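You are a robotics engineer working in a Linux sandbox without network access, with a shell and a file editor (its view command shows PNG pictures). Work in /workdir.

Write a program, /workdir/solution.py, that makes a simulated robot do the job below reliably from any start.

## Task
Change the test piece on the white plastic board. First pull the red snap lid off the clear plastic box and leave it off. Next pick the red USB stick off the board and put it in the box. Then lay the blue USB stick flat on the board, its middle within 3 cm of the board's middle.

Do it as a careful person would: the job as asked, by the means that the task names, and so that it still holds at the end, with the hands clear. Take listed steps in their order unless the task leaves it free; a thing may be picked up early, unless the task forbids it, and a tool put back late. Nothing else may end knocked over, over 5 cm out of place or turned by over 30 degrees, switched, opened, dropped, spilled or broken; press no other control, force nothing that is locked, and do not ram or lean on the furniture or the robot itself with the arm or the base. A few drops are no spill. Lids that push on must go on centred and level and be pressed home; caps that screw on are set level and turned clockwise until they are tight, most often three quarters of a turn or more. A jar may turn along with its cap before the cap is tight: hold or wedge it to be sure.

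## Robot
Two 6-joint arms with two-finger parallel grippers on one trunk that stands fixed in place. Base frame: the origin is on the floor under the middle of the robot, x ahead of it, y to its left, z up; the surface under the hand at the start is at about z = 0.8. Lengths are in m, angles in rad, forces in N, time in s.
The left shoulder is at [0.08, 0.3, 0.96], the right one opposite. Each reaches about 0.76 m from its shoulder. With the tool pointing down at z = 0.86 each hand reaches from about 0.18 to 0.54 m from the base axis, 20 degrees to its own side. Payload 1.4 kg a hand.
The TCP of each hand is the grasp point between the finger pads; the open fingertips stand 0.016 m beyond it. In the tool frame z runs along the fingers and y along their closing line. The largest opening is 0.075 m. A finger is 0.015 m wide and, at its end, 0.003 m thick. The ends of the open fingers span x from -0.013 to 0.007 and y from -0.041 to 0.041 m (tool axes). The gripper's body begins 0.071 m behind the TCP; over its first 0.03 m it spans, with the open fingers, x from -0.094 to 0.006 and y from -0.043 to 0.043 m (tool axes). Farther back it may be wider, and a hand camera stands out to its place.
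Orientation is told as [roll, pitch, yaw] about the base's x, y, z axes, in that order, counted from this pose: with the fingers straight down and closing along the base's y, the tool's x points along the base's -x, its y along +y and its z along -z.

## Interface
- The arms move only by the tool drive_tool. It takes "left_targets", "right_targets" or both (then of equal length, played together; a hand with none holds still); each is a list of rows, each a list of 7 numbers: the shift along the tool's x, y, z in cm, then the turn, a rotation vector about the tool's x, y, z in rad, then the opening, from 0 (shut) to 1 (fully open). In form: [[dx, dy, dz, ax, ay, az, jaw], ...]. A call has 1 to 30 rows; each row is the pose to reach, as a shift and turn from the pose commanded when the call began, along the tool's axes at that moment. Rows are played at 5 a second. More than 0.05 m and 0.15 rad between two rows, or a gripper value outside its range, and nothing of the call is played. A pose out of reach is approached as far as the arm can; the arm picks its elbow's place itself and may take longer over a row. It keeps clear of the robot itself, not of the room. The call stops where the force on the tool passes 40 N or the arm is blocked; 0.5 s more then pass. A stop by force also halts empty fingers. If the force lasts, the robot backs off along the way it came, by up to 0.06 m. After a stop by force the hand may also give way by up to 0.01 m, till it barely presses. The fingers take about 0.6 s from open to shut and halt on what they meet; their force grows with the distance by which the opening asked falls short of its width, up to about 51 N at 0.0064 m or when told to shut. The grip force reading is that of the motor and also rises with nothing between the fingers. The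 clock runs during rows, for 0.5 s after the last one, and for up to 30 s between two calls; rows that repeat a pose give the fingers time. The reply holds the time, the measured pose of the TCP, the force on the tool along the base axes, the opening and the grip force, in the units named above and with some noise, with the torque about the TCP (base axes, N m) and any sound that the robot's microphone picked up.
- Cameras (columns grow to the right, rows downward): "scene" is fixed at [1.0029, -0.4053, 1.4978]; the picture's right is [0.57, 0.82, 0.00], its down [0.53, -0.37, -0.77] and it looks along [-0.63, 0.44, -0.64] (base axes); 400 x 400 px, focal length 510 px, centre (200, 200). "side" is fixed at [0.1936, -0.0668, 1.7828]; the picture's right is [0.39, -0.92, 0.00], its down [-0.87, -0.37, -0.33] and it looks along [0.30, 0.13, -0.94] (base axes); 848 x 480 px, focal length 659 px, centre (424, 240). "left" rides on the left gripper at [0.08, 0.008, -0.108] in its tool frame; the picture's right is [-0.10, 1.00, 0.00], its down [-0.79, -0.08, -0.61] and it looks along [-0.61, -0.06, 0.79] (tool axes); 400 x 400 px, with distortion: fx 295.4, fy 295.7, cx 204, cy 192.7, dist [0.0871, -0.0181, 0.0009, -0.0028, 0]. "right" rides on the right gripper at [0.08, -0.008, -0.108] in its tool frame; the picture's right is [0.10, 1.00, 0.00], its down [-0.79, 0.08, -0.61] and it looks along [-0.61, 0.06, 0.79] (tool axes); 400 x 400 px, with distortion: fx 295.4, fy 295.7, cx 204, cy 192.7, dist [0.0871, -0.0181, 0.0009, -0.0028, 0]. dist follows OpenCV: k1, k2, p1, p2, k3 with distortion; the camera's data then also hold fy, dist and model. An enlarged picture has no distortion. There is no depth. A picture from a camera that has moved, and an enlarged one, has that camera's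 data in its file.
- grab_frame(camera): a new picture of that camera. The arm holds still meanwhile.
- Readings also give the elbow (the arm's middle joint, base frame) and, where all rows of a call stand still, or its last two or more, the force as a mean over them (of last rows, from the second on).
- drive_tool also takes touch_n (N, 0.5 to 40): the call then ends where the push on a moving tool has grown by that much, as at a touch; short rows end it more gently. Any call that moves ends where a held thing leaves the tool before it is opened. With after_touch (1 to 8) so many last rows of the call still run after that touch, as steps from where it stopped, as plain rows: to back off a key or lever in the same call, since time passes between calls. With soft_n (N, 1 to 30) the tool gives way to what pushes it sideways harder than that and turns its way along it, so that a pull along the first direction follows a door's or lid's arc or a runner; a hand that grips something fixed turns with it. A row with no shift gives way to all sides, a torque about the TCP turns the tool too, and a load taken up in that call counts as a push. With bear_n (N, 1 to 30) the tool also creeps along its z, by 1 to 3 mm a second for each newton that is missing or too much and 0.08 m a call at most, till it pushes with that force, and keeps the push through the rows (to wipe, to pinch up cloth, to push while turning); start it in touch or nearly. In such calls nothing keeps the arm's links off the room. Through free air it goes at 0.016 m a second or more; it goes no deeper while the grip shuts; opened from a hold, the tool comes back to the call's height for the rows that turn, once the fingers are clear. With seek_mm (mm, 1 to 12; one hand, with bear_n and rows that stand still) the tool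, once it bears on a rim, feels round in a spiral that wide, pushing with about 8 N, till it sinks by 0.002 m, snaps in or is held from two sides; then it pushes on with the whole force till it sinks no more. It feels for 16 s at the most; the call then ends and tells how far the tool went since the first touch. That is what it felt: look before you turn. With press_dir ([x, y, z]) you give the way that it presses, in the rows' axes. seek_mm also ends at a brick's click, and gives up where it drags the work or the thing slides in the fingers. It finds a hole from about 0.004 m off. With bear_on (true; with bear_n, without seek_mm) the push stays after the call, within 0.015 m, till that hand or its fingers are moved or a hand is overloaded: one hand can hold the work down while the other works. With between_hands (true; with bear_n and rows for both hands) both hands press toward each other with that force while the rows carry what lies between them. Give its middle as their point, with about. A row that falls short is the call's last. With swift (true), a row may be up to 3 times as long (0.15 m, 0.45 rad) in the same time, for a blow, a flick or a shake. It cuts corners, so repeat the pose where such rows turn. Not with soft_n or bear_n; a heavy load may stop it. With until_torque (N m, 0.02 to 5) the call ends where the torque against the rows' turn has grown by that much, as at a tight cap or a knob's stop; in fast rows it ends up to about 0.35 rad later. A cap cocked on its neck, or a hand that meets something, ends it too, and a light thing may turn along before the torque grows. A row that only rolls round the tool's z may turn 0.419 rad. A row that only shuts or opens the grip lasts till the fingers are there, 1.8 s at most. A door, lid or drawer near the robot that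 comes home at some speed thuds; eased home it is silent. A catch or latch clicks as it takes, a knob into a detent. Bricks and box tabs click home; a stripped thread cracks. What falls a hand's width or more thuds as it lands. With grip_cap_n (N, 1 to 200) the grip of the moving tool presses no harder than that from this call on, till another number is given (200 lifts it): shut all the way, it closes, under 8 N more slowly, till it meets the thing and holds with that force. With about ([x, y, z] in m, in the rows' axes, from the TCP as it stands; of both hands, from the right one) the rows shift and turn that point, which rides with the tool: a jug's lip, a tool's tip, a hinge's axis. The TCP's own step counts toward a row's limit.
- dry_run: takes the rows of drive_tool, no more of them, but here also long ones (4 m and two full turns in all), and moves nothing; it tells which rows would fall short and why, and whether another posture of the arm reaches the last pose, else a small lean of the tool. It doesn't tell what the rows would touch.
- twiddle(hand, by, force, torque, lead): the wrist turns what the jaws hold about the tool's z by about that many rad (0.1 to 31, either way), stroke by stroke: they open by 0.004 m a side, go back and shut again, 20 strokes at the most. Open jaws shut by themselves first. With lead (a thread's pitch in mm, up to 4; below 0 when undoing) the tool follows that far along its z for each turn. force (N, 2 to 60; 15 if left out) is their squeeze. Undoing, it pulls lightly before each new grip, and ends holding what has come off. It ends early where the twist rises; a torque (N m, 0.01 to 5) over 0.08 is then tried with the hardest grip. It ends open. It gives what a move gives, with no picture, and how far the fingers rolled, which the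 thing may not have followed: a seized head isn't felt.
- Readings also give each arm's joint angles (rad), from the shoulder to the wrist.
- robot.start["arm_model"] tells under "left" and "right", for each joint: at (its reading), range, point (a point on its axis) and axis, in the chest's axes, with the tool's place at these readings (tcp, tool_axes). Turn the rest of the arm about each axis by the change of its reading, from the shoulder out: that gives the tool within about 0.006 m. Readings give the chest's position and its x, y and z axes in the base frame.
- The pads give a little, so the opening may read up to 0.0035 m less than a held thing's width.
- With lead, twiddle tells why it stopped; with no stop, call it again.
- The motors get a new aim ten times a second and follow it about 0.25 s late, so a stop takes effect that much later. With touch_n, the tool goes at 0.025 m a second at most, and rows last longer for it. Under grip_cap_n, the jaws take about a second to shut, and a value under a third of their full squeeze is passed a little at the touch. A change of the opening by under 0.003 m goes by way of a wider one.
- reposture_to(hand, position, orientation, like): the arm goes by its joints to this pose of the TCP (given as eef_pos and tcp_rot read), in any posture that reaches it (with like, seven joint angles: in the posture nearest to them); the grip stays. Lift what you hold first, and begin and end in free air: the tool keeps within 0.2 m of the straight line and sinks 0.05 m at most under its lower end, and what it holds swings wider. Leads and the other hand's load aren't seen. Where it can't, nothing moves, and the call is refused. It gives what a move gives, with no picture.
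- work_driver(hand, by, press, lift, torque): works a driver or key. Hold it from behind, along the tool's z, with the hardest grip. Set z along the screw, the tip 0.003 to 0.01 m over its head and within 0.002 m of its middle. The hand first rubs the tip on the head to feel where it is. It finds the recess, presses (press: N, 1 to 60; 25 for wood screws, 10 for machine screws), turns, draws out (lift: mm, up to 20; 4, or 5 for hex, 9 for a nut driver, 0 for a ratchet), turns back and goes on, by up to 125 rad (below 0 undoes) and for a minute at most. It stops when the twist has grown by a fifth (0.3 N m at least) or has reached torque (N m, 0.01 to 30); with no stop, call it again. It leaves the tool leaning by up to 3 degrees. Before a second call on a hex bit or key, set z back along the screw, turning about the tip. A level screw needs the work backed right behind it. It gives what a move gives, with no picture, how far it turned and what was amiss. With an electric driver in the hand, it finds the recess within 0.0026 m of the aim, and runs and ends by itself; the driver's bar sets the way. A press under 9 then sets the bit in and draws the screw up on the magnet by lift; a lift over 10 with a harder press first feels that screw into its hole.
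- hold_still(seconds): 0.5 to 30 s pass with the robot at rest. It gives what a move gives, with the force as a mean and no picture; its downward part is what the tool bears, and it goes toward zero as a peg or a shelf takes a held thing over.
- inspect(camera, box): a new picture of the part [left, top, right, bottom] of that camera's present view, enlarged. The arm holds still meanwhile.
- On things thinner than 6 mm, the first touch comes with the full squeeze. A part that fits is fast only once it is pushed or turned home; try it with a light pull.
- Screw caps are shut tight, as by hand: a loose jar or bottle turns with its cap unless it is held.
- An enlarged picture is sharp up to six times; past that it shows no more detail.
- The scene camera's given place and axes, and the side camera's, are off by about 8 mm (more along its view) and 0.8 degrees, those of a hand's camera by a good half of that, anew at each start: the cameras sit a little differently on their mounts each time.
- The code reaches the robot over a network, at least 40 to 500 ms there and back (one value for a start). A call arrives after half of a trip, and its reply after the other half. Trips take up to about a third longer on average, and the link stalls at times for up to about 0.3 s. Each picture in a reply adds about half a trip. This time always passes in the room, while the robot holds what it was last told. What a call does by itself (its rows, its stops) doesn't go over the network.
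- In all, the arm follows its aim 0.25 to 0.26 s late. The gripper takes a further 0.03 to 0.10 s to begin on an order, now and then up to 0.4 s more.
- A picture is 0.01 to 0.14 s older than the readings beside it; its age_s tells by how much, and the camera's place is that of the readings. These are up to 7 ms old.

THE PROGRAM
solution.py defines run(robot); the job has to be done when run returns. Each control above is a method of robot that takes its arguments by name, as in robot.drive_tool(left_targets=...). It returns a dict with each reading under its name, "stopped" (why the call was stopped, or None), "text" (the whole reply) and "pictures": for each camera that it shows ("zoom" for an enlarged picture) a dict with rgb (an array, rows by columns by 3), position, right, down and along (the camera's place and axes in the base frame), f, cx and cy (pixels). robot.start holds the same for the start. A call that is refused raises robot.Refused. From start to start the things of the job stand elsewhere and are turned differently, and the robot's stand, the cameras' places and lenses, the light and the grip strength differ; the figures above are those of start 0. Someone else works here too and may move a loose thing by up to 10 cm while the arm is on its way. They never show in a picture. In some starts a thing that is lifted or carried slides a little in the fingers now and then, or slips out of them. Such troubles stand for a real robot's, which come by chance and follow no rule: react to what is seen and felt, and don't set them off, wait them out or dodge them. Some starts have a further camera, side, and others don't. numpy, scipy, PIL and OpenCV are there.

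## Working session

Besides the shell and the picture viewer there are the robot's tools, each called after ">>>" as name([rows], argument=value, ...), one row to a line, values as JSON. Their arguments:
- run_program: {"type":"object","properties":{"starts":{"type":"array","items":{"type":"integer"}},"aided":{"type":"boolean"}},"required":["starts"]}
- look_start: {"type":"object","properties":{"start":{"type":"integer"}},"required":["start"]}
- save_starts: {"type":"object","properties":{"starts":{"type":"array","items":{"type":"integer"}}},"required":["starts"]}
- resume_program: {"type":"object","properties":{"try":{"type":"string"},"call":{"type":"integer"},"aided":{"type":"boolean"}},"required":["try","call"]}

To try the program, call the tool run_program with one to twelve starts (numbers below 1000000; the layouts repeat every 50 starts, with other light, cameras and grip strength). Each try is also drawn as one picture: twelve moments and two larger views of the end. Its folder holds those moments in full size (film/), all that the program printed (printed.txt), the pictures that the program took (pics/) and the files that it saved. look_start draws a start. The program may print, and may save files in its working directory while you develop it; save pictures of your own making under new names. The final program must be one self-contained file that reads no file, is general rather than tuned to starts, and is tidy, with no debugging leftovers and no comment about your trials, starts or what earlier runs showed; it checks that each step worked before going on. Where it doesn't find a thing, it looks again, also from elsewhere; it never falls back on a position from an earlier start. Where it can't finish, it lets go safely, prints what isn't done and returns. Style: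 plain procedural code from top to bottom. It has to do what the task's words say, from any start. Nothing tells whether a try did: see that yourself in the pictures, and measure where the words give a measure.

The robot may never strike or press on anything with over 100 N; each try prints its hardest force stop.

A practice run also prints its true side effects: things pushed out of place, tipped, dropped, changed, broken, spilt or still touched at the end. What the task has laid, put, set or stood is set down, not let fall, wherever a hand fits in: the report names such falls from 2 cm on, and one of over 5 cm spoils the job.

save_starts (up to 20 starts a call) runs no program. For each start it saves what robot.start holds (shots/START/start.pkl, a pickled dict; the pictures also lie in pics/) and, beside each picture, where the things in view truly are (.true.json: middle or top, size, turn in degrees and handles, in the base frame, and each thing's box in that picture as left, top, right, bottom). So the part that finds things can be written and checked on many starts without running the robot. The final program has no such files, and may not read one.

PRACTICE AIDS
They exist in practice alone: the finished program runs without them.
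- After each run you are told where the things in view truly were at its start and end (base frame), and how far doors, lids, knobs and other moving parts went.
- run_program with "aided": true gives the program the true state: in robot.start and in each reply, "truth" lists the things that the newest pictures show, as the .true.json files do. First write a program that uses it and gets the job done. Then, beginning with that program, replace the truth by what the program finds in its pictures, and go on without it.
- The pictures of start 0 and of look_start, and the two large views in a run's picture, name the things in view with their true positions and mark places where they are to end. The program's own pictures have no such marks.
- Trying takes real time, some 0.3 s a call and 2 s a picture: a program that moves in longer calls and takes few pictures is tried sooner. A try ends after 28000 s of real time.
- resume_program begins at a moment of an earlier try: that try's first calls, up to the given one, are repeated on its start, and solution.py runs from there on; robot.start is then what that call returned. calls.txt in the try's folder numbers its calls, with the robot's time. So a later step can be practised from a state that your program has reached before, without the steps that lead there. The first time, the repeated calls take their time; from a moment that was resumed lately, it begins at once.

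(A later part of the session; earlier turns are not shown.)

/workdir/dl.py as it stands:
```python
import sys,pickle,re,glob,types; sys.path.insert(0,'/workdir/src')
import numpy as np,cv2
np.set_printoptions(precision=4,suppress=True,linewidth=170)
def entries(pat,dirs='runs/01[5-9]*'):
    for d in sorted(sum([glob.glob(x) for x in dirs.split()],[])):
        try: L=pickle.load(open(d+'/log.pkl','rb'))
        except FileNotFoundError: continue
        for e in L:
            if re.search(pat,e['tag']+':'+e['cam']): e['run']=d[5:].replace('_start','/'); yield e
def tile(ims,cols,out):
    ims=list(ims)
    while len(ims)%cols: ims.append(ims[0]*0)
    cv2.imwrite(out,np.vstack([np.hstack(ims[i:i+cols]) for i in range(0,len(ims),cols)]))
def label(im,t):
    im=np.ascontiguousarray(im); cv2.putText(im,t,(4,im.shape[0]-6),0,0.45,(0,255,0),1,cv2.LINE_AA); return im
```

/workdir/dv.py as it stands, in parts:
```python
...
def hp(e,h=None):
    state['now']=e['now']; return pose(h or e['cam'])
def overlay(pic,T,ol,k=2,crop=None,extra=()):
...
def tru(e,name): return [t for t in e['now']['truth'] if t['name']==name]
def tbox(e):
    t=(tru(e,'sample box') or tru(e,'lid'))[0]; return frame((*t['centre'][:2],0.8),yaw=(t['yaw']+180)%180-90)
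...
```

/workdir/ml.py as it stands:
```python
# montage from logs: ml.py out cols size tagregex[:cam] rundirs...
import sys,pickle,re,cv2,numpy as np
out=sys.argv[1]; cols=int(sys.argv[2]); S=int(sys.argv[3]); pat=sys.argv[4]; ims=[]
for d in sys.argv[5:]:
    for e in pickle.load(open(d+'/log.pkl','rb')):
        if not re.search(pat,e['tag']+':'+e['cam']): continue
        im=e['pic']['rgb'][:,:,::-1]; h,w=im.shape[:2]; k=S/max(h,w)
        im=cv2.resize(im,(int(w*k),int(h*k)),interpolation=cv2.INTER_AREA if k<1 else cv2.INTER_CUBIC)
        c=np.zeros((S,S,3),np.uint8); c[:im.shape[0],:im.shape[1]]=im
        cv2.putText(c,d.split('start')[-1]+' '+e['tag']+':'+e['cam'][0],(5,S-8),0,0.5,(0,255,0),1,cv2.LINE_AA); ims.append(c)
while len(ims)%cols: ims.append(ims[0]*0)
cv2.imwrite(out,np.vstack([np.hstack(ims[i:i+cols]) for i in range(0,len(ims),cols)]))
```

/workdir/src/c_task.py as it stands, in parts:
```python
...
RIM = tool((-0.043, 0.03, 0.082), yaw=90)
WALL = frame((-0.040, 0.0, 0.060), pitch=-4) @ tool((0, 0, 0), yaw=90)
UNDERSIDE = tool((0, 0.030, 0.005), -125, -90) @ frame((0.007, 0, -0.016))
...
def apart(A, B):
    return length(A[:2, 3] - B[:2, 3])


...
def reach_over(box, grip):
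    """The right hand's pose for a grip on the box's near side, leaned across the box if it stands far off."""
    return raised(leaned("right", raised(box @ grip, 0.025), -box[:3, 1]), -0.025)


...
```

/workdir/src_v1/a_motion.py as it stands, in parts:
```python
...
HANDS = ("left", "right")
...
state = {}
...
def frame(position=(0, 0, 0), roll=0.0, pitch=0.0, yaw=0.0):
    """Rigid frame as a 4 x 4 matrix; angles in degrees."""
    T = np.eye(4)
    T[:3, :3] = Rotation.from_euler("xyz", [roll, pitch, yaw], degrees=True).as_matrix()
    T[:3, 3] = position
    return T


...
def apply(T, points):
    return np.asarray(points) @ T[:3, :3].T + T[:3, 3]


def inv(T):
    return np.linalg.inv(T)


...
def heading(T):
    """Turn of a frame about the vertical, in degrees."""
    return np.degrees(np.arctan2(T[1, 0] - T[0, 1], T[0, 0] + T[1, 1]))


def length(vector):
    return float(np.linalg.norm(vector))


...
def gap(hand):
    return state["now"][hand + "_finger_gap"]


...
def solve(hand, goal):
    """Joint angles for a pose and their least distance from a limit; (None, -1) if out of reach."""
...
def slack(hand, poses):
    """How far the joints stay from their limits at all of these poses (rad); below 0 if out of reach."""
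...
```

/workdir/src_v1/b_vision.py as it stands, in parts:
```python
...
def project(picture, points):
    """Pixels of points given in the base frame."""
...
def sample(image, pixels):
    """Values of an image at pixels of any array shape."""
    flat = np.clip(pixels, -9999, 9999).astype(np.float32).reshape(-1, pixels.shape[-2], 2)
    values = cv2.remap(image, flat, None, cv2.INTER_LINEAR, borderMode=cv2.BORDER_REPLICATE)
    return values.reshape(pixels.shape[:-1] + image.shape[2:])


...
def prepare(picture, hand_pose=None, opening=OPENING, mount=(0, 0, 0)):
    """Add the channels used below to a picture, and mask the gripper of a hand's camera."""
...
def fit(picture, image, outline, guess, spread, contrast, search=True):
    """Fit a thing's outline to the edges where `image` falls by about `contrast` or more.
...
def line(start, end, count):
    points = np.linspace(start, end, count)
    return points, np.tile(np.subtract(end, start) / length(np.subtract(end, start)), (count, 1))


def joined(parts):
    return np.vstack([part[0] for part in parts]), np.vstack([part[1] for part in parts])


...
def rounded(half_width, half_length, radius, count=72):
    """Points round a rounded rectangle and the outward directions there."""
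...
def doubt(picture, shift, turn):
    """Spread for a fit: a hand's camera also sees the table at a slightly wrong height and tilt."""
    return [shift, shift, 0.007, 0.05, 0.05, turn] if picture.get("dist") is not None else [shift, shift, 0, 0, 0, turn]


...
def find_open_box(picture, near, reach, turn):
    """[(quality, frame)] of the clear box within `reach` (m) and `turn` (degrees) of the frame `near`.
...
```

```bash
cd /workdir && awk '$1>=255 && $1<=480' runs/020_start105/trace.txt | grep -v "search\|sticks pic" | sed 's/  */ /g' | cut -c1-190 | head -70; python ml.py v/a.png 4 400 'put_in_box|approach/.*right' runs/020_start105 2>&1 | tail -1; python - <<'E'
from dl import *
for e in entries('','runs/020_start105'):
    if 30<int(e['tag'].split('_')[0])<45: print(e['tag'],e['cam'],e['now']['time'],[(t['centre'],t['yaw'],t['tilt']) for t in e['now']['truth'] if t['name']=='sample box'])
E
```

```text
 257.4 pic 31 right call 145 <0.334 0.025 0.849 h-4 t22> sam[0.493,-0.048,0.841]-140 usb[0.34,-0.001,0.804]174 usb[0.384,-0.138,0.804]-90 lid[0.364,-0.313,0.813]-115
 261.9 approach = [<0.332 0.022 0.807 h-94 t0> <0.332 0.022 0.824 h-4 t22>]
 272.5 lower right <0.332 0.022 0.824 h-4 t22> 0.008 0.030 = 0.001
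 274.1 gap right 0.0184 call 160 <0.335 0.029 0.826 h14 t24> ['pick', 'set_jaw']
 277.8 pick = <0.332 0.022 0.807 h-94 t0>
 277.8 >put_in_box right
 277.8 >approach right <0.495 -0.036 0.800 h-51 t0> [0.075]
 280.7 pic 32 right call 164 <0.421 -0.096 0.968 h38 t22> sam[0.493,-0.048,0.841]-140 usb[0.418,-0.107,0.946]-143 usb[0.384,-0.138,0.804]-90 lid[0.364,-0.313,0.813]-115
 280.7 find_open_box pic <0.495 -0.036 0.800 h-51 t0> 0.120 30 = [[0.767 <0.520 -0.003 0.780 h-35 t8>]]
 289.5 pic 33 right call 168 <0.530 0.002 0.906 h71 t31> sam[0.519,-0.026,0.841]-138 usb[0.526,-0.012,0.888]-129 usb[0.384,-0.138,0.804]-90 lid[0.364,-0.313,0.813]-115
 289.5 find_open_box pic <0.520 -0.003 0.780 h-35 t8> 0.120 30 = [[0.598 <0.538 0.045 0.768 h-43 t7>]]
 294.0 pic 34 right call 171 <0.468 -0.093 0.902 h91 t23> sam[0.458,-0.114,0.841]-138 usb[0.465,-0.1,0.888]-127 usb[0.384,-0.138,0.804]-90 lid[0.364,-0.313,0.813]-115
 294.0 find_open_box pic <0.520 -0.003 0.780 h-35 t8> 0.120 30 = [[0.751 <0.480 -0.077 0.788 h-40 t5>]]
 296.9 pic 35 right call 173 <0.424 -0.157 0.944 h88 t15> sam[0.439,-0.138,0.841]-140 usb[0.418,-0.165,0.927]-132 usb[0.37,-0.143,0.804]-102 lid[0.364,-0.313,0.813]-115
 296.9 find_open_box pic <0.480 -0.077 0.788 h-40 t5> 0.120 30 = [[0.833 <0.459 -0.107 0.778 h-46 t6>]]
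 304.7 pic 36 right call 177 <0.474 -0.105 0.903 h41 t32> sam[0.482,-0.106,0.841]-141 usb[0.477,-0.117,0.894]-140 usb[0.37,-0.143,0.804]-102 lid[0.364,-0.313,0.813]-115
 304.7 find_open_box pic <0.459 -0.107 0.778 h-46 t6> 0.120 30 = [[0.723 <0.502 -0.057 0.770 h-47 t4>]]
 309.2 pic 37 right call 180 <0.369 -0.180 0.911 h79 t22> sam[0.37,-0.175,0.841]-139 usb[0.367,-0.186,0.895]-137 usb[0.353,-0.143,0.804]-137 lid[0.364,-0.317,0.813]-114
 309.2 find_open_box pic <0.459 -0.107 0.778 h-46 t6> 0.120 30 = [[0.882 <0.389 -0.139 0.767 h-46 t6>]]
 309.2 put_in_box = False
 309.2 relay_spot [pic pic] = <0.340 -0.040 0.800 h0 t0>
 313.2 >set_down right <0.340 -0.040 0.817 h0 t22> 0.029
 323.9 lower right <0.340 -0.040 0.817 h0 t22> 0.008 0.030 = 0.008
 325.5 gap right 0.0291 call 191 <0.341 -0.042 0.825 h-1 t23> ['set_down', 'set_jaw']
 331.9 set_down = True
 331.9 carry = False
 337.2 pic 38 side call 196 sam[0.356,-0.168,0.837]-154 usb[0.343,-0.062,0.804]179 usb[0.35,-0.139,0.804]-139 lid[0.364,-0.317,0.813]-114
 337.2 pic 39 scene call 197 sam[0.356,-0.168,0.837]-154 usb[0.343,-0.062,0.804]179 usb[0.35,-0.139,0.804]-139 lid[0.364,-0.317,0.813]-114
 337.2 find_open_box pic <0.495 -0.036 0.800 h-51 t0> 0.130 30 = []
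 337.2 find_open_box pic <0.495 -0.036 0.800 h-51 t0> 0.220 90 = [[0.863 <0.356 -0.176 0.800 h-63 t0>]]
 337.2 find_open_box pic <0.495 -0.036 0.800 h-51 t0> 0.130 30 = []
 337.2 find_open_box pic <0.495 -0.036 0.800 h-51 t0> 0.220 90 = [[0.901 <0.346 -0.151 0.800 h-64 t0>]]
 337.2 find_open_box pic <0.346 -0.151 0.800 h-64 t0> 0.130 30 = [[0.902 <0.356 -0.176 0.800 h-63 t0>]]
 337.2 find_open_box pic <0.346 -0.151 0.800 h-64 t0> 0.130 30 = [[0.917 <0.346 -0.151 0.800 h-64 t0>]]
 337.2 >carry red <0.342 -0.069 0.800 h-92 t0> [..] [pic pic]
 337.2 >pick left red <0.342 -0.069 0.800 h-92 t0>
 351.7 gap left 0.0403 call 198 <0.268 0.550 0.990 h-11 t5> ['pick', 'set_jaw']
 351.7 >approach left <0.342 -0.069 0.800 h-92 t0> [0.070 0.025]
 359.2 pic 40 left call 201 <0.249 -0.065 0.966 h0 t22> sam[0.356,-0.168,0.837]-154 usb[0.343,-0.062,0.804]179 usb[0.35,-0.139,0.804]-139 lid[0.364,-0.317,0.813]-114
 364.8 pic 41 left call 204 <0.347 -0.054 0.894 h5 t23> sam[0.356,-0.168,0.837]-154 usb[0.343,-0.062,0.804]179 usb[0.35,-0.139,0.804]-139 lid[0.364,-0.317,0.813]-114
 370.6 pic 42 left call 208 <0.342 -0.062 0.845 h3 t23> sam[0.356,-0.168,0.837]-154 usb[0.343,-0.062,0.804]179 usb[0.35,-0.139,0.804]-139 lid[0.364,-0.317,0.813]-114
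 374.4 approach = [<0.342 -0.063 0.801 h-87 t0> <0.342 -0.063 0.818 h3 t22>]
 382.2 lower left <0.342 -0.063 0.818 h3 t22> 0.008 0.030 = 0.002
 383.7 gap left 0.0186 call 219 <0.342 -0.062 0.820 h3 t22> ['pick', 'set_jaw']
 387.6 pick = <0.342 -0.063 0.801 h-87 t0>
 387.6 >put_in_box left
 387.6 >approach left <0.346 -0.151 0.800 h-64 t0> [0.075]
 390.7 pic 43 left call 223 <0.247 -0.146 0.977 h-18 t24> sam[0.356,-0.168,0.837]-154 usb[0.248,-0.148,0.959]176 usb[0.35,-0.139,0.804]-139 lid[0.364,-0.317,0.813]-114
 390.7 find_open_box pic <0.346 -0.151 0.800 h-64 t0> 0.120 30 = [[0.762 <0.370 -0.157 0.811 h-58 t8>]]
 397.0 pic 44 left call 225 <0.276 -0.098 0.958 h-15 t27> sam[0.356,-0.168,0.837]-154 usb[0.277,-0.104,0.942]136 usb[0.35,-0.139,0.804]-139 lid[0.364,-0.317,0.813]-114
 397.0 find_open_box pic <0.370 -0.157 0.811 h-58 t8> 0.120 30 = [[0.809 <0.369 -0.158 0.809 h-60 t9>]]
 404.2 pic 45 left call 229 <0.372 -0.160 0.907 h-36 t25> sam[0.356,-0.168,0.837]-154 usb[0.375,-0.166,0.892]134 usb[0.35,-0.139,0.804]-139 lid[0.364,-0.317,0.813]-114
 404.2 find_open_box pic <0.369 -0.158 0.809 h-60 t9> 0.120 30 = [[0.656 <0.357 -0.169 0.811 h-56 t12>]]
 408.3 approach = [<0.357 -0.169 0.811 h-56 t12> <0.360 -0.172 0.831 h-34 t22>]
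 408.3 >set_down left <0.360 -0.172 0.831 h-34 t22> 0.029
 418.0 lower left <0.360 -0.172 0.831 h-34 t22> 0.008 0.030 = 0.003
 419.6 gap left 0.0294 call 241 <0.361 -0.174 0.836 h-35 t22> ['set_down', 'set_jaw']
 425.4 set_down = True
 425.4 put_in_box = True
 425.4 carry = True
 434.5 pic 46 side call 247 sam[0.36,-0.174,0.836]-153 usb[0.364,-0.173,0.813]140 usb[0.35,-0.137,0.804]-140 lid[0.364,-0.317,0.813]-114
 434.5 pic 47 scene call 248 sam[0.36,-0.174,0.836]-153 usb[0.364,-0.173,0.813]140 usb[0.35,-0.137,0.804]-140 lid[0.364,-0.317,0.813]-114
 434.5 find_open_box pic <0.346 -0.151 0.800 h-64 t0> 0.130 30 = [[0.853 <0.361 -0.182 0.800 h-64 t0>]]
 434.5 find_open_box pic <0.346 -0.151 0.800 h-64 t0> 0.130 30 = [[0.980 <0.351 -0.158 0.800 h-65 t0>]]
 434.5 find_open_box pic <0.351 -0.158 0.800 h-65 t0> 0.130 30 = [[0.864 <0.361 -0.182 0.800 h-64 t0>]]
 434.5 find_open_box pic <0.351 -0.158 0.800 h-65 t0> 0.130 30 = [[0.976 <0.351 -0.158 0.800 h-65 t0>]]
 434.5 put_red_in_box = True
 434.5 >lay_blue_on_board
 434.5 pic 48 side call 249 sam[0.36,-0.174,0.836]-153 usb[0.364,-0.173,0.813]140 usb[0.35,-0.137,0.804]-140 lid[0.364,-0.317,0.813]-114
 434.5 pic 49 scene call 250 sam[0.36,-0.174,0.836]-153 usb[0.364,-0.173,0.813]140 usb[0.35,-0.137,0.804]-140 lid[0.364,-0.317,0.813]-114
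31_pick/approach right 257.4 [([0.493, -0.048, 0.841], -140.0, 81)]
32_put_in_box/approach right 280.7 [([0.493, -0.048, 0.841], -140.0, 81)]
33_put_in_box/approach right 289.5 [([0.519, -0.026, 0.841], -138.0, 81)]
34_put_in_box/approach right 294.0 [([0.458, -0.114, 0.841], -138.0, 81)]
35_put_in_box/approach right 296.9 [([0.439, -0.138, 0.841], -140.0, 81)]
36_put_in_box/approach right 304.7 [([0.482, -0.106, 0.841], -141.0, 81)]
37_put_in_box/approach right 309.2 [([0.37, -0.175, 0.841], -139.0, 81)]
38_put_red_in_box/survey side 337.2 [([0.356, -0.168, 0.837], -154.0, 11)]
39_put_red_in_box/survey scene 337.2 [([0.356, -0.168, 0.837], -154.0, 11)]
40_pick/approach left 359.2 [([0.356, -0.168, 0.837], -154.0, 11)]
41_pick/approach left 364.8 [([0.356, -0.168, 0.837], -154.0, 11)]
42_pick/approach left 370.6 [([0.356, -0.168, 0.837], -154.0, 11)]
43_put_in_box/approach left 390.7 [([0.356, -0.168, 0.837], -154.0, 11)]
44_put_in_box/approach left 397.0 [([0.356, -0.168, 0.837], -154.0, 11)]
```

```bash
cd /workdir && python - <<'E'
from dv import *
ims=[]
L={int(e['tag'].split('_')[0]):e for e in entries('','runs/020_start105')}
for i in (16,17,29,32,38,39,40,43):
    e=L[i]; pic=e['pic']; t=tru(e,'sample box')[0]
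    u,v=project(pic,[t['centre']])[0]
    r={'side':75,'scene':75}.get(e['cam'],200)
    if r==200: u=v=200
    im=cv2.getRectSubPix(pic['rgb'][:,:,::-1].copy(),(2*r,2*r),(float(u),float(v)))
    ims.append(label(cv2.resize(im,(400,400),interpolation=cv2.INTER_CUBIC),f"{i} {e['cam']} tilt {t['tilt']}"))
tile(ims,4,'v/a.png')
E
```

```text
(no output)
```

View /workdir/v/a.png

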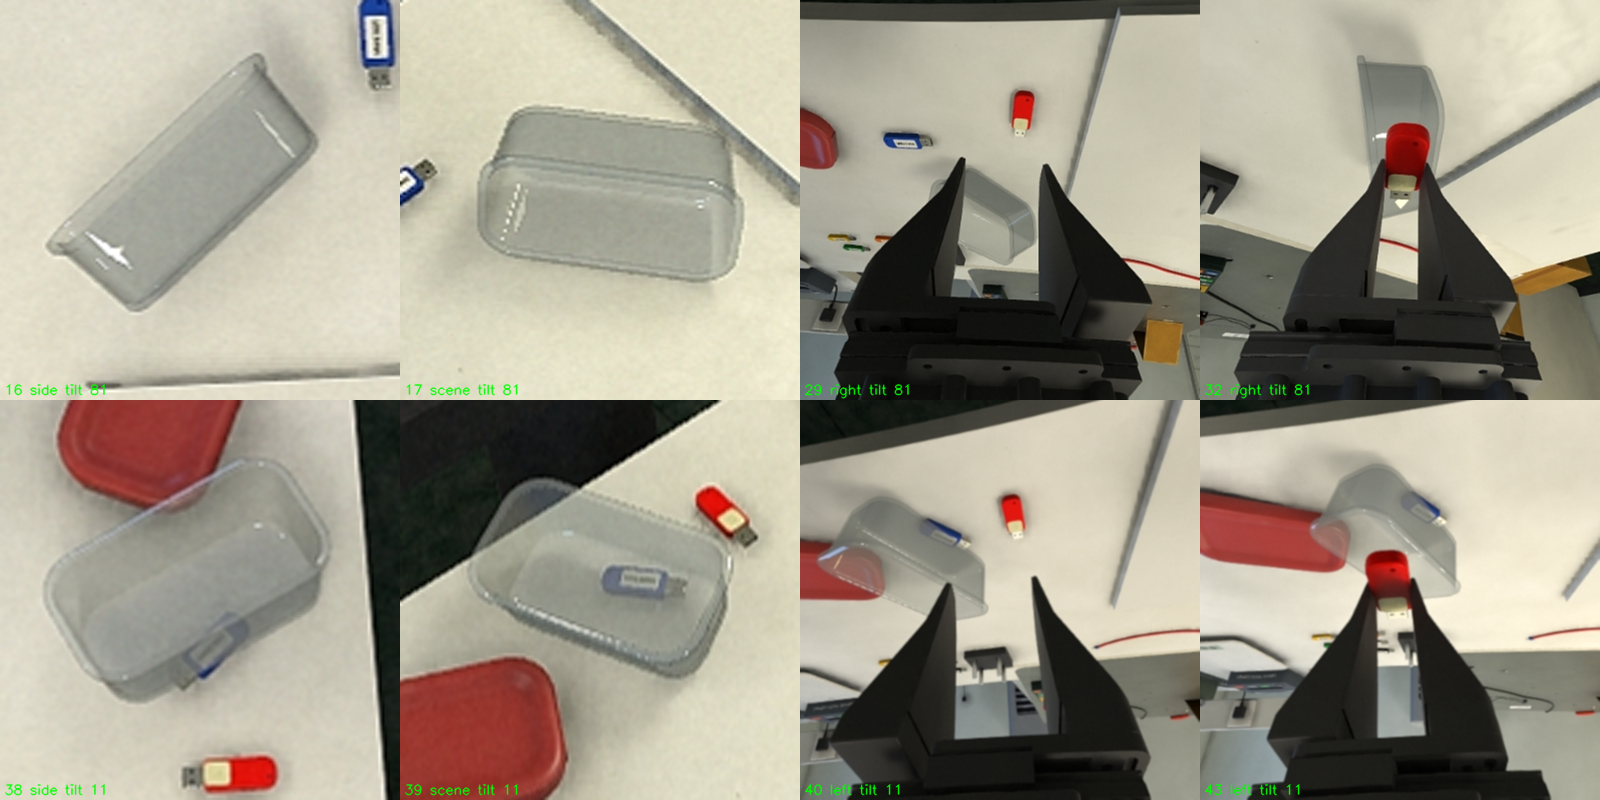

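```bash
cd /workdir && cat > t_r2.py <<'E'
from dv import *
import types,time
S=pickle.load(open(f'shots/0/start.pkl','rb'))
state.update(robot=types.SimpleNamespace(start=S),now=dict(S),missed=[],box=frame((2,2,0.8)))
print(S['arm_model']['right']['range'])
for z in (0.99,1.01):
  for r in (50,55):
    B=frame((0.38, -0.05, z), roll=r) @ frame(-RIM[:3, 3])
    print(z,r,[round(solve(h,T)[1],2) for h,T in (('right',B@RIM),('right',B@frame((0,0,.07))@RIM),('right',B@WALL),('right',B@frame((0,0,.07))@WALL),('left',B@UNDERSIDE),('left',B@frame((0,.115,-.02))@UNDERSIDE))])
for x,y in ((0.3,-0.05),(0.4,0.05),(0.4,-0.1),(0.5,0.05),(0.5,-0.05),(0.55,0.0),(0.55,-0.1),(0.5,-0.25),(0.35,-0.3)):
    print(x,y,*[f"{slack('right',[reach_over(frame((x,y,0.8),yaw=a),WALL)]):5.2f}" for a in range(-180,180,20)])
print('        ',*[f'{a:5d}' for a in range(-180,180,20)])
E
python t_r2.py; python - <<'E'
import sys; sys.path.insert(0,'/workdir')
from dl import *
import os; os.chdir('/workdir')
r={}
for e in entries('see_underside','runs/018* runs/019* runs/020*'):
    t=[t for t in e['now']['truth'] if t['name']=='sample box']
    if t: r[e['run']]=(t[0]['centre'],t[0]['tilt'],e['now']['left_eef_pos'][2],round(np.degrees(e['now']['left_tcp_rot'][1])))
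for k,v in r.items(): print(k,v)
E
```

```text
[[-2.58309, 3.01942], [-1.53589, 2.05949], [0.0, 0.0], [0.03491, 3.05433], [-1.53589, 1.53589], [0.03491, 3.10669], [-2.05949, 2.05949]]
0.99 50 [0.77, 0.44, 0.82, 0.7, 0.38, 0.24]
0.99 55 [0.69, 0.51, 0.74, 0.65, 0.45, 0.34]
1.01 50 [0.69, 0.36, 0.82, 0.62, 0.38, 0.24]
1.01 55 [0.69, 0.43, 0.74, 0.65, 0.45, 0.34]
0.3 -0.05 -1.00  0.20  0.47  0.44  0.44  0.46  0.50  0.55  0.62  0.68  0.73  0.76  0.35 -1.00 -1.00 -1.00 -1.00 -1.00
0.4 0.05 -1.00 -1.00 -1.00 -1.00 -1.00 -1.00 -1.00 -1.00  0.21  0.31  0.43  0.51  0.31 -1.00 -1.00 -1.00 -1.00 -1.00
0.4 -0.1  0.11  0.35  0.31  0.29  0.31  0.36  0.42  0.50  0.58  0.65  0.70  0.43  0.01 -1.00 -1.00 -1.00 -1.00 -1.00
0.5 0.05 -1.00 -1.00 -1.00 -1.00 -1.00 -1.00 -1.00 -1.00  0.45  0.39  0.33  0.20  0.16 -1.00 -1.00 -1.00 -1.00 -1.00
0.5 -0.05 -1.00 -1.00 -1.00 -1.00 -1.00 -1.00 -1.00  0.22  0.24  0.33  0.44  0.38 -1.00 -1.00 -1.00 -1.00 -1.00 -1.00
0.55 0.0 -1.00 -1.00 -1.00 -1.00 -1.00 -1.00 -1.00 -1.00  0.47  0.44  0.31  0.30  0.04 -1.00 -1.00 -1.00 -1.00 -1.00
0.55 -0.1 -1.00 -1.00 -1.00 -1.00 -1.00 -1.00 -1.00  0.28  0.26  0.26  0.38  0.23 -1.00 -1.00 -1.00 -1.00 -1.00 -1.00
0.5 -0.25  0.13  0.04 -1.00  0.02  0.14  0.26  0.37  0.48  0.56  0.62  0.33 -1.00 -1.00 -1.00 -1.00 -1.00 -1.00  0.16
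0.35 -0.3  0.56  0.55  0.56  0.58  0.62  0.66  0.71  0.75  0.78  0.67  0.24 -1.00 -1.00 -1.00 -1.00 -1.00  0.05  0.32
          -180  -160  -140  -120  -100   -80   -60   -40   -20     0    20    40    60    80   100   120   140   160
018/12 ([0.414, -0.029, 0.928], 51, 0.9327, -75)
018/26 ([0.427, -0.039, 0.925], 48, 0.9315, -82)
018/3 ([0.425, -0.047, 0.917], 47, 0.9093, -82)
018/6 ([0.43, -0.034, 0.925], 46, 0.9268, -83)
019/100 ([0.415, -0.018, 0.953], 52, 0.9531, -78)
019/101 ([0.42, -0.034, 0.934], 51, 0.9337, -78)
019/102 ([0.418, -0.04, 0.925], 49, 0.9177, -79)
019/104 ([0.422, -0.032, 0.933], 50, 0.9304, -78)
019/105 ([0.411, -0.051, 0.915], 48, 1.0303, -76)
019/107 ([0.416, -0.048, 0.921], 49, 0.9097, -79)
019/109 ([0.423, -0.033, 0.933], 49, 0.9222, -80)
019/110 ([0.411, -0.039, 0.932], 52, 0.9323, -78)
019/111 ([0.421, -0.043, 0.928], 50, 0.9376, -80)
019/113 ([0.42, -0.035, 0.932], 49, 0.9298, -81)
019/114 ([0.421, -0.032, 0.928], 50, 0.9201, -72)
019/115 ([0.419, -0.034, 0.93], 51, 0.9249, -78)
020/105 ([0.412, -0.058, 0.913], 46, 0.8996, -73)
020/107 ([0.417, -0.042, 0.923], 50, 0.9131, -77)
020/113 ([0.421, -0.036, 0.93], 49, 0.926, -80)
020/116 ([0.414, -0.041, 0.931], 51, 0.9221, -74)
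020/118 ([0.42, -0.027, 0.946], 50, 0.9507, -76)
020/119 ([0.422, -0.043, 0.921], 48, 0.917, -79)
020/120 ([0.419, -0.036, 0.927], 51, 0.9403, -81)
020/121 ([0.422, -0.037, 0.93], 50, 0.9277, -78)
020/122 ([0.417, -0.047, 0.922], 48, 0.9223, -78)
020/123 ([0.43, -0.041, 0.926], 49, 0.9281, -78)
020/124 ([0.42, -0.036, 0.933], 49, 0.9412, -76)
020/125 ([0.42, -0.038, 0.923], 49, 0.9221, -77)
```

```bash
cd /workdir && cat > t_rest.py <<'E'
from dv import *
def hull_outline(corners):
    def outline(eye):
        rays = corners - eye
        view = Rotation.align_vectors([(0, 0, 1)], [rays.mean(0)])[0].apply(rays)
        hull = cv2.convexHull((view[:, :2] / view[:, 2:]).astype(np.float32), clockwise=True, returnPoints=False)
        ring = corners[hull[:, 0]]
        return joined([line(a, b, 1 + int(length(b - a) / 0.008)) for a, b in zip(ring, np.roll(ring, -1, 0))])
    return outline
BOX = np.vstack([np.insert(rounded(*size, 8)[0], 2, z, 1) for size, z in (((0.036, 0.072, 0.017), 0.001), ((0.045, 0.081, 0.026), 0.06))])
SIDE_ = frame((0.024, 0, 0), pitch=-81) @ frame((0.036, 0, 0))
RESTS = {"up": frame(), "side": SIDE_, "side2": frame(yaw=180) @ SIDE_, "down": frame((0, 0, 0.061), pitch=180)}
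def prep2(e):
    if e['cam'] not in HANDS: return prepare(e['pic'])
    H=hp(e); return prepare(e['pic'],H,gap(e['cam']),np.median(e['mounts'][e['cam']],0))
if __name__=='__main__':
  ims=[]
  L={int(e['tag'].split('_')[0]):e for e in entries('','runs/020_start105')}
  for i in (16,17,29,32,38,39,40,43):
    e=L[i]; pic=prep2(e); t=tru(e,'sample box')[0]
    g=frame((*np.add(t['centre'][:2],(0.01,0.01)),0.8),yaw=t['yaw']+95)
    R={k:fit(pic,-pic['light'],hull_outline(apply(r,BOX)),g,doubt(pic,0.02,0.2),0.06) for k,r in RESTS.items()}
    print(i,e['cam'],t['tilt'],{k:round(v[1],2) for k,v in R.items()})
    u,v=project(pic,[t['centre']])[0]
    for k,(T,q) in R.items():
        r=75 if e['cam'] not in HANDS else 100
        im=overlay(pic,T,hull_outline(apply(RESTS[k],BOX)),k=150/r)
        ims.append(label(cv2.getRectSubPix(im,(300,300),(float(u*150/r),float(v*150/r))),f'{i} {k} {q:.2f}'))
  tile(ims[:16],4,'v/a.png')
E
python t_rest.py
```

```text
16 side 81 {'up': 0.32, 'side': 0.48, 'side2': 0.97, 'down': 0.4}
17 scene 81 {'up': 0.62, 'side': 0.41, 'side2': 0.94, 'down': 0.67}
29 right 81 {'up': 0.42, 'side': 0.55, 'side2': 0.9, 'down': 0.45}
32 right 81 {'up': 0.54, 'side': 0.49, 'side2': 0.91, 'down': 0.44}
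38 side 11 {'up': 0.76, 'side': 0.44, 'side2': 0.37, 'down': 0.61}
39 scene 11 {'up': 0.62, 'side': 0.46, 'side2': 0.72, 'down': 0.71}
40 left 11 {'up': 0.56, 'side': 0.5, 'side2': 0.57, 'down': 0.53}
43 left 11 {'up': 0.64, 'side': 0.59, 'side2': 0.32, 'down': 0.5}
```

View /workdir/v/a.png

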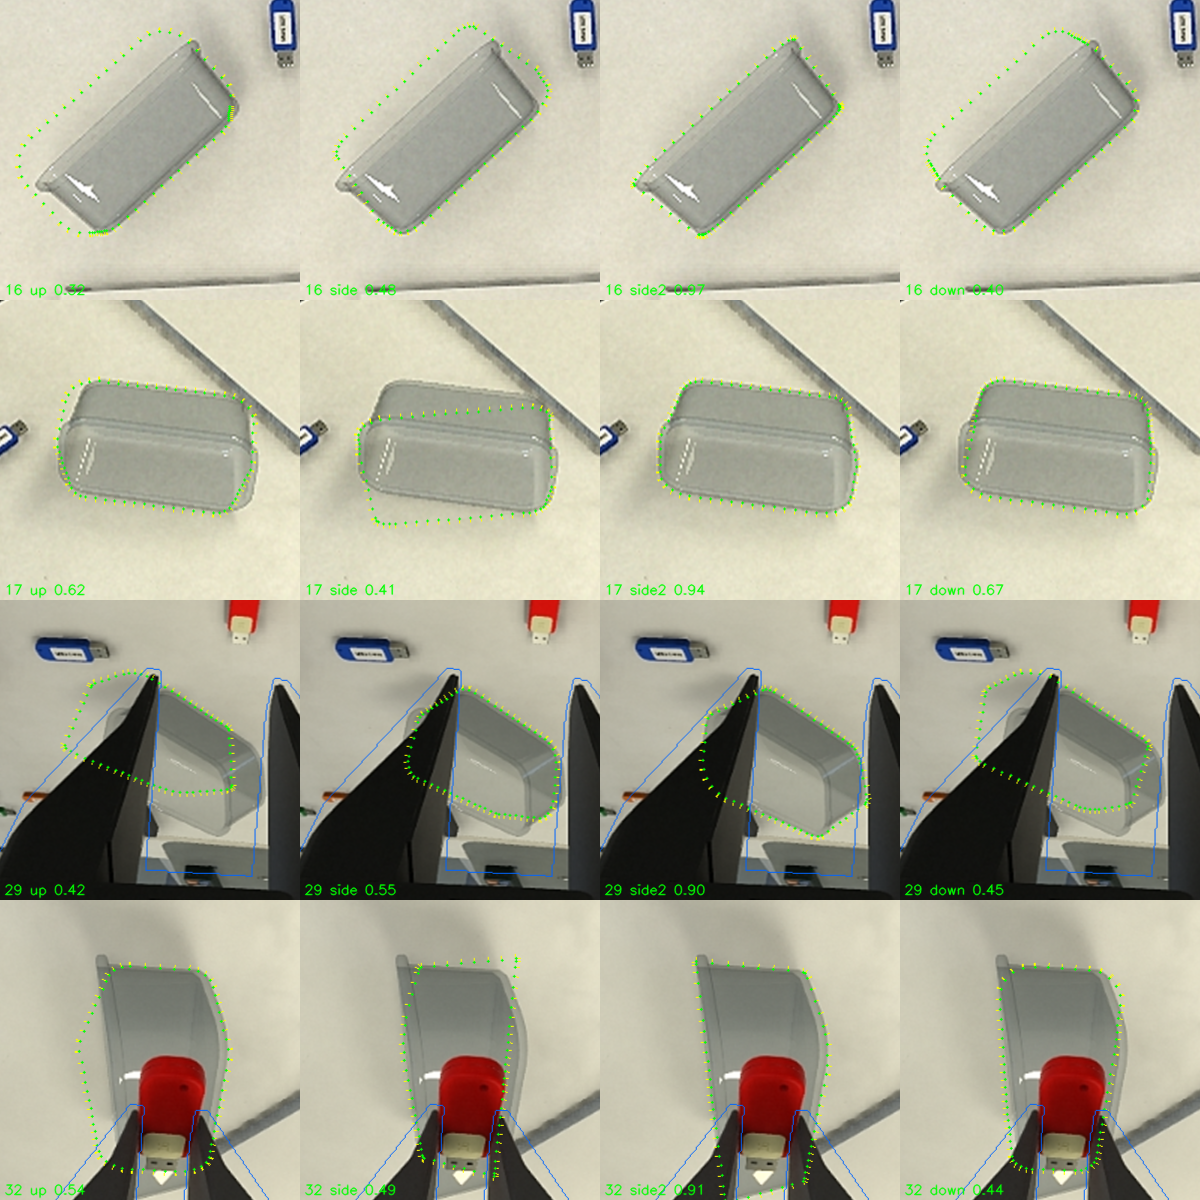

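```bash
cd /workdir && cat > t_gen.py <<'E'
from dv import *
import sys,time
from multiprocessing import Pool
def prep2(e):
    if e['cam'] not in HANDS: return prepare(e['pic'])
    H=hp(e); return prepare(e['pic'],H,gap(e['cam']),np.median(e['mounts'][e['cam']],0))
UPRIGHT = frame()
ON_SIDE = frame((0.024, 0, 0), pitch=-81) @ frame((0.036, 0, 0))
UPSIDE_DOWN = frame((0, 0, 0.061), pitch=180)

def box_edges(eye, rest):
    """Points round the open box's mouth and foot, their tangents, and which of them the eye sees as its outline."""
    points, outward = rounded(0.044, 0.080, 0.025, 30)
    mouth, out = np.insert(points, 2, 0.06, 1), np.insert(outward, 2, 0, 1)
    eye = apply(inv(rest), eye)[..., None, :]
    facing = ((eye - mouth) * (out - (0, 0, 0.14))).sum(-1) > 0
    sense = np.concatenate([(eye[..., 2] > 0.06) * 1 - facing, facing * 1 - (eye[..., 2] < 0.002)], -1)
    tangents = np.tile(np.cross((0, 0, 1), out), (2, 1)) @ rest[:3, :3].T
    return apply(rest, np.vstack([mouth, mouth - 0.008 * out - (0, 0, 0.058)])), tangents * sense[..., None]

def find_box(picture, near, reach, turn, rest=UPRIGHT):
    plain = (picture["red"] < 0.25) & (picture["blue"] < 0.3) & (picture["light"] > -1.0)
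    picture = dict(picture, clear=picture["clear"] * cv2.erode(plain.astype(np.float32), np.ones((5, 5))))
    shifts = np.arange(-reach, reach + 0.001, 0.006)
    grid = np.array([(x, y, 0) for x in shifts for y in shifts])
    best = (0.2, None)
    for yaw in np.arange(-turn, turn + 1, 6):
        guess = near @ frame(yaw=yaw)
        eye = apply(inv(guess), picture["position"]) - grid
        points, tangents = box_edges(eye, rest)
        out = np.cross(points - eye[:, None], tangents)
        size = np.linalg.norm(out, axis=2)
        out /= size[:, :, None] + 1e-9
        inner, outer = (project(picture, apply(guess, points + grid[:, None] + step * out)) for step in (-0.005, 0.005))
        shown = sample(picture["clear"], inner) * sample(picture["clear"], outer) * (size > 0)
        rise = np.tanh((sample(picture["light"], outer) - sample(picture["light"], inner)) / 0.08)
        score = (shown * (rise - 0.2)).sum(1) / (shown.sum(1) + 0.3 * (size > 0).sum(1))
        if score.max() > best[0]:
            best = (score.max(), guess @ frame(grid[score.argmax()]))
    if best[1] is None:
        return []
    def outline(eye):
        points, tangents = box_edges(eye, rest)
        return points[tangents.any(1)], tangents[tangents.any(1)]
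    T,q = fit(picture, -picture["light"], outline, best[1], doubt(picture, 0.005, 0.06), 0.06)
    return [(float(best[0] / 0.55), T, q)]
if __name__=='__main__':
  L={int(e['tag'].split('_')[0]):e for e in entries('','runs/020_start105')}
  for i in (16,17,29,32,38,39,40,43):
    e=L[i]; pic=prep2(e); t=tru(e,'sample box')[0]
    g=frame((0.42,-0.08,0.8)); t0=time.time()
    print(i,e['cam'],t['centre'],t['yaw'],t['tilt'])
    for k,r,turn in (('up',UPRIGHT,90),('side',ON_SIDE,180),('down',UPSIDE_DOWN,90)):
        print('   ',k,[(round(q,2),round(q2,2),T[:3,3].round(3),round(heading(T))) for q,T,q2 in find_box(pic,g,0.16,turn,r)])
    print(time.time()-t0)
E
nproc; python t_gen.py
```

```text
2
16 side [0.493, -0.048, 0.841] -140.0 81
    up [(0.6, 0.56, array([ 0.366, -0.297,  0.8  ]), -43)]
    side [(1.02, 0.97, array([ 0.497, -0.054,  0.8  ]), 130)]
    down [(0.6, 0.47, array([ 0.51 , -0.069,  0.8  ]), -51)]
11.7213294506073
17 scene [0.493, -0.048, 0.841] -140.0 81
    up [(0.79, 0.76, array([ 0.493, -0.038,  0.8  ]), -50)]
    side [(0.82, 0.89, array([ 0.493, -0.037,  0.8  ]), 130)]
    down [(0.68, 0.74, array([ 0.488, -0.031,  0.8  ]), -51)]
13.01047968864441
29 right [0.493, -0.048, 0.841] -140.0 81
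    up [(0.54, 0.61, array([0.582, 0.067, 0.804]), 90)]
    side [(0.76, 0.59, array([0.521, 0.006, 0.805]), 128)]
    down [(0.56, 0.5, array([0.493, 0.043, 0.801]), -53)]
16.60583186149597
32 right [0.493, -0.048, 0.841] -140.0 81
    up [(0.82, 0.42, array([ 0.514, -0.006,  0.788]), -32)]
    side [(0.94, 0.73, array([ 0.506, -0.025,  0.81 ]), 135)]
    down [(0.8, 0.52, array([ 0.523, -0.005,  0.799]), -44)]
16.83454990386963
38 side [0.356, -0.168, 0.837] -154.0 11
    up [(0.95, 0.79, array([ 0.356, -0.176,  0.8  ]), -64)]
    side [(0.74, 0.39, array([ 0.366, -0.18 ,  0.8  ]), -67)]
    down [(0.82, 0.64, array([ 0.358, -0.185,  0.8  ]), -64)]
12.308343648910522
39 scene [0.356, -0.168, 0.837] -154.0 11
    up [(0.95, 0.91, array([ 0.346, -0.152,  0.8  ]), -64)]
    side [(0.96, 0.96, array([ 0.344, -0.151,  0.8  ]), 115)]
    down [(0.95, 0.88, array([ 0.336, -0.147,  0.8  ]), -66)]
10.611806154251099
40 left [0.356, -0.168, 0.837] -154.0 11
    up [(0.87, 0.82, array([ 0.385, -0.167,  0.801]), -60)]
    side [(0.9, 0.76, array([ 0.383, -0.168,  0.799]), -61)]
    down [(0.78, 0.77, array([ 0.398, -0.169,  0.801]), -59)]
17.008517026901245
43 left [0.356, -0.168, 0.837] -154.0 11
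    up [(0.83, 0.85, array([ 0.369, -0.157,  0.812]), -59)]
    side [(0.93, 0.7, array([ 0.375, -0.163,  0.802]), -60)]
    down [(0.69, 0.8, array([ 0.385, -0.159,  0.813]), -56)]
13.226012229919434
```

```bash
cd /workdir && cat > t_gen2.py <<'E'
from t_gen import *
def job(e):
    pic=prep2(e); B=tbox(e); rng=np.random.default_rng(int(e['tag'].split('_')[0]))
    g=B@frame((*rng.uniform(-0.03,0.03,2),0),yaw=rng.uniform(-8,8))
    a=find_open_box(pic,g,0.12,30); b=find_box(pic,g,0.12,30)
    if not a or not b: return e['run'],e['tag'],e['cam'],None,a,b
    return e['run'],e['tag'],e['cam'],(a[0][0],b[0][0],b[0][2],apart(a[0][1],B),apart(b[0][1],B),apart(a[0][1],b[0][1]),heading(a[0][1])-heading(B),heading(b[0][1])-heading(B))
E=[e for e in entries('put_in_box/approach|put_red_in_box/survey','runs/018* runs/019* runs/020*') if tru(e,'sample box') and tru(e,'sample box')[0]['tilt']<3]
E=[e for i,e in enumerate(E) if e['cam'] in HANDS or i%3==0]
with Pool(2) as p: R=p.map(job,E)
for cam in ('side','scene','left','right'):
    A=np.array([r[3] for r in R if r[2]==cam and r[3]])
    print(cam,len(A),[r[:2] for r in R if r[2]==cam and not r[3]])
    for f in (np.min,np.median,np.max): print('  ',f(A,0).round(3))
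for r in R:
    if r[3] and r[3][5]>0.006: print(r[:3],np.round(r[3],3))
E
time python t_gen2.py
```

```text
side 27 []
   [ 0.92   0.954  0.553  0.004  0.004  0.    -1.319 -1.319]
   [1.049 1.043 0.763 0.01  0.01  0.001 0.589 0.707]
   [1.104 1.094 0.947 0.016 0.016 0.007 2.388 2.22 ]
scene 27 []
   [ 0.648  0.623  0.583  0.003  0.003  0.    -1.863 -1.231]
   [ 1.046  1.051  0.971  0.019  0.02   0.001 -0.132 -0.145]
   [1.085 1.095 1.    0.033 0.033 0.016 1.14  1.882]
left 13 []
   [  0.593   0.691   0.435   0.003   0.008   0.     -7.532 -16.493]
   [ 0.907  0.941  0.826  0.019  0.016  0.004 -1.562 -1.747]
   [ 1.009  1.006  0.963  0.051  0.051  0.021 12.17   1.124]
right 38 []
   [ 0.693  0.633  0.619  0.001  0.001  0.001 -5.529 -6.206]
   [0.861 0.863 0.852 0.007 0.008 0.003 0.545 0.233]
   [1.017 1.014 1.    0.029 0.03  0.027 6.017 5.924]
('018/26', '30_put_in_box/approach', 'right') [ 0.745  0.835  0.783  0.002  0.01   0.008 -2.377 -2.163]
('018/6', '21_put_in_box/approach', 'right') [ 1.017  0.968  0.767  0.016  0.007  0.009 -5.529 -6.206]
('018/6', '22_put_in_box/approach', 'right') [ 0.822  0.901  0.95   0.015  0.008  0.021 -4.103 -3.923]
('019/104', '28_put_in_box/approach', 'right') [ 0.826  0.804  0.667  0.006  0.03   0.027 -1.388 -1.593]
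('019/109', '31_put_in_box/approach', 'right') [0.693 0.827 0.778 0.016 0.008 0.009 0.223 0.274]
('019/110', '24_put_in_box/approach', 'right') [0.856 0.851 0.952 0.009 0.006 0.01  6.017 5.764]
('019/113', '24_put_in_box/approach', 'left') [ 0.738  0.856  0.895  0.003  0.02   0.021 12.17  -1.747]
('019/114', '24_put_in_box/approach', 'right') [ 0.867  0.873  0.857  0.005  0.007  0.011 -0.168 -0.044]
('020/107', '18_put_red_in_box/survey', 'side') [1.073 1.01  0.816 0.013 0.014 0.007 1.517 0.765]
('020/107', '29_put_in_box/approach', 'right') [ 0.804  0.842  0.667  0.009  0.014  0.009  2.114 -0.797]
('020/107', '30_put_in_box/approach', 'right') [0.814 0.82  0.737 0.017 0.018 0.007 2.395 2.467]
('020/107', '31_put_red_in_box/survey', 'side') [1.065 1.029 0.816 0.013 0.014 0.007 1.529 0.664]
('020/116', '19_put_red_in_box/survey', 'scene') [ 0.648  0.623  0.583  0.018  0.031  0.016 -0.079  1.882]
('020/119', '29_put_in_box/approach', 'right') [0.715 0.886 0.792 0.013 0.008 0.007 3.23  1.509]
('020/119', '30_put_in_box/approach', 'right') [ 0.812  0.633  0.895  0.021  0.03   0.01  -0.096  0.192]
('020/120', '26_put_in_box/approach', 'right') [0.84  0.857 0.944 0.018 0.003 0.015 0.851 0.93 ]
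('020/124', '21_put_in_box/approach', 'left') [  0.714   0.691   0.435   0.051   0.051   0.011  -7.532 -16.493]
('020/125', '18_put_red_in_box/survey', 'side') [ 1.085  1.026  0.553  0.01   0.006  0.007 -0.822  0.497]
real	1m7.424s
user	1m58.865s
sys	0m2.306s
```

```bash
cd /workdir && cat > t_gen3.py <<'E'
from t_gen import *
W=[('018/6','22_'),('019/104','28_'),('019/113','24_'),('020/120','26_'),('020/124','21_'),('020/119','30_')]
ims=[]
for e in entries('put_in_box/approach','runs/018* runs/019* runs/020*'):
    if not any(e['run']==r and e['tag'].startswith(t) for r,t in W): continue
    pic=prep2(e); B=tbox(e); rng=np.random.default_rng(int(e['tag'].split('_')[0]))
    g=B@frame((*rng.uniform(-0.03,0.03,2),0),yaw=rng.uniform(-8,8))
    a=find_open_box(pic,g,0.12,30); b=find_box(pic,g,0.12,30)
    for n,T in (('old',a[0][1]),('new',b[0][1])):
        ims.append(label(overlay(pic,T,open_box_outline,k=1),f"{e['run']} {e['tag'][:2]} {n} {rel(B,T)[:3].round()}"))
tile(ims,4,'v/a.png')
E
python t_gen3.py
```

```text
(no output)
```

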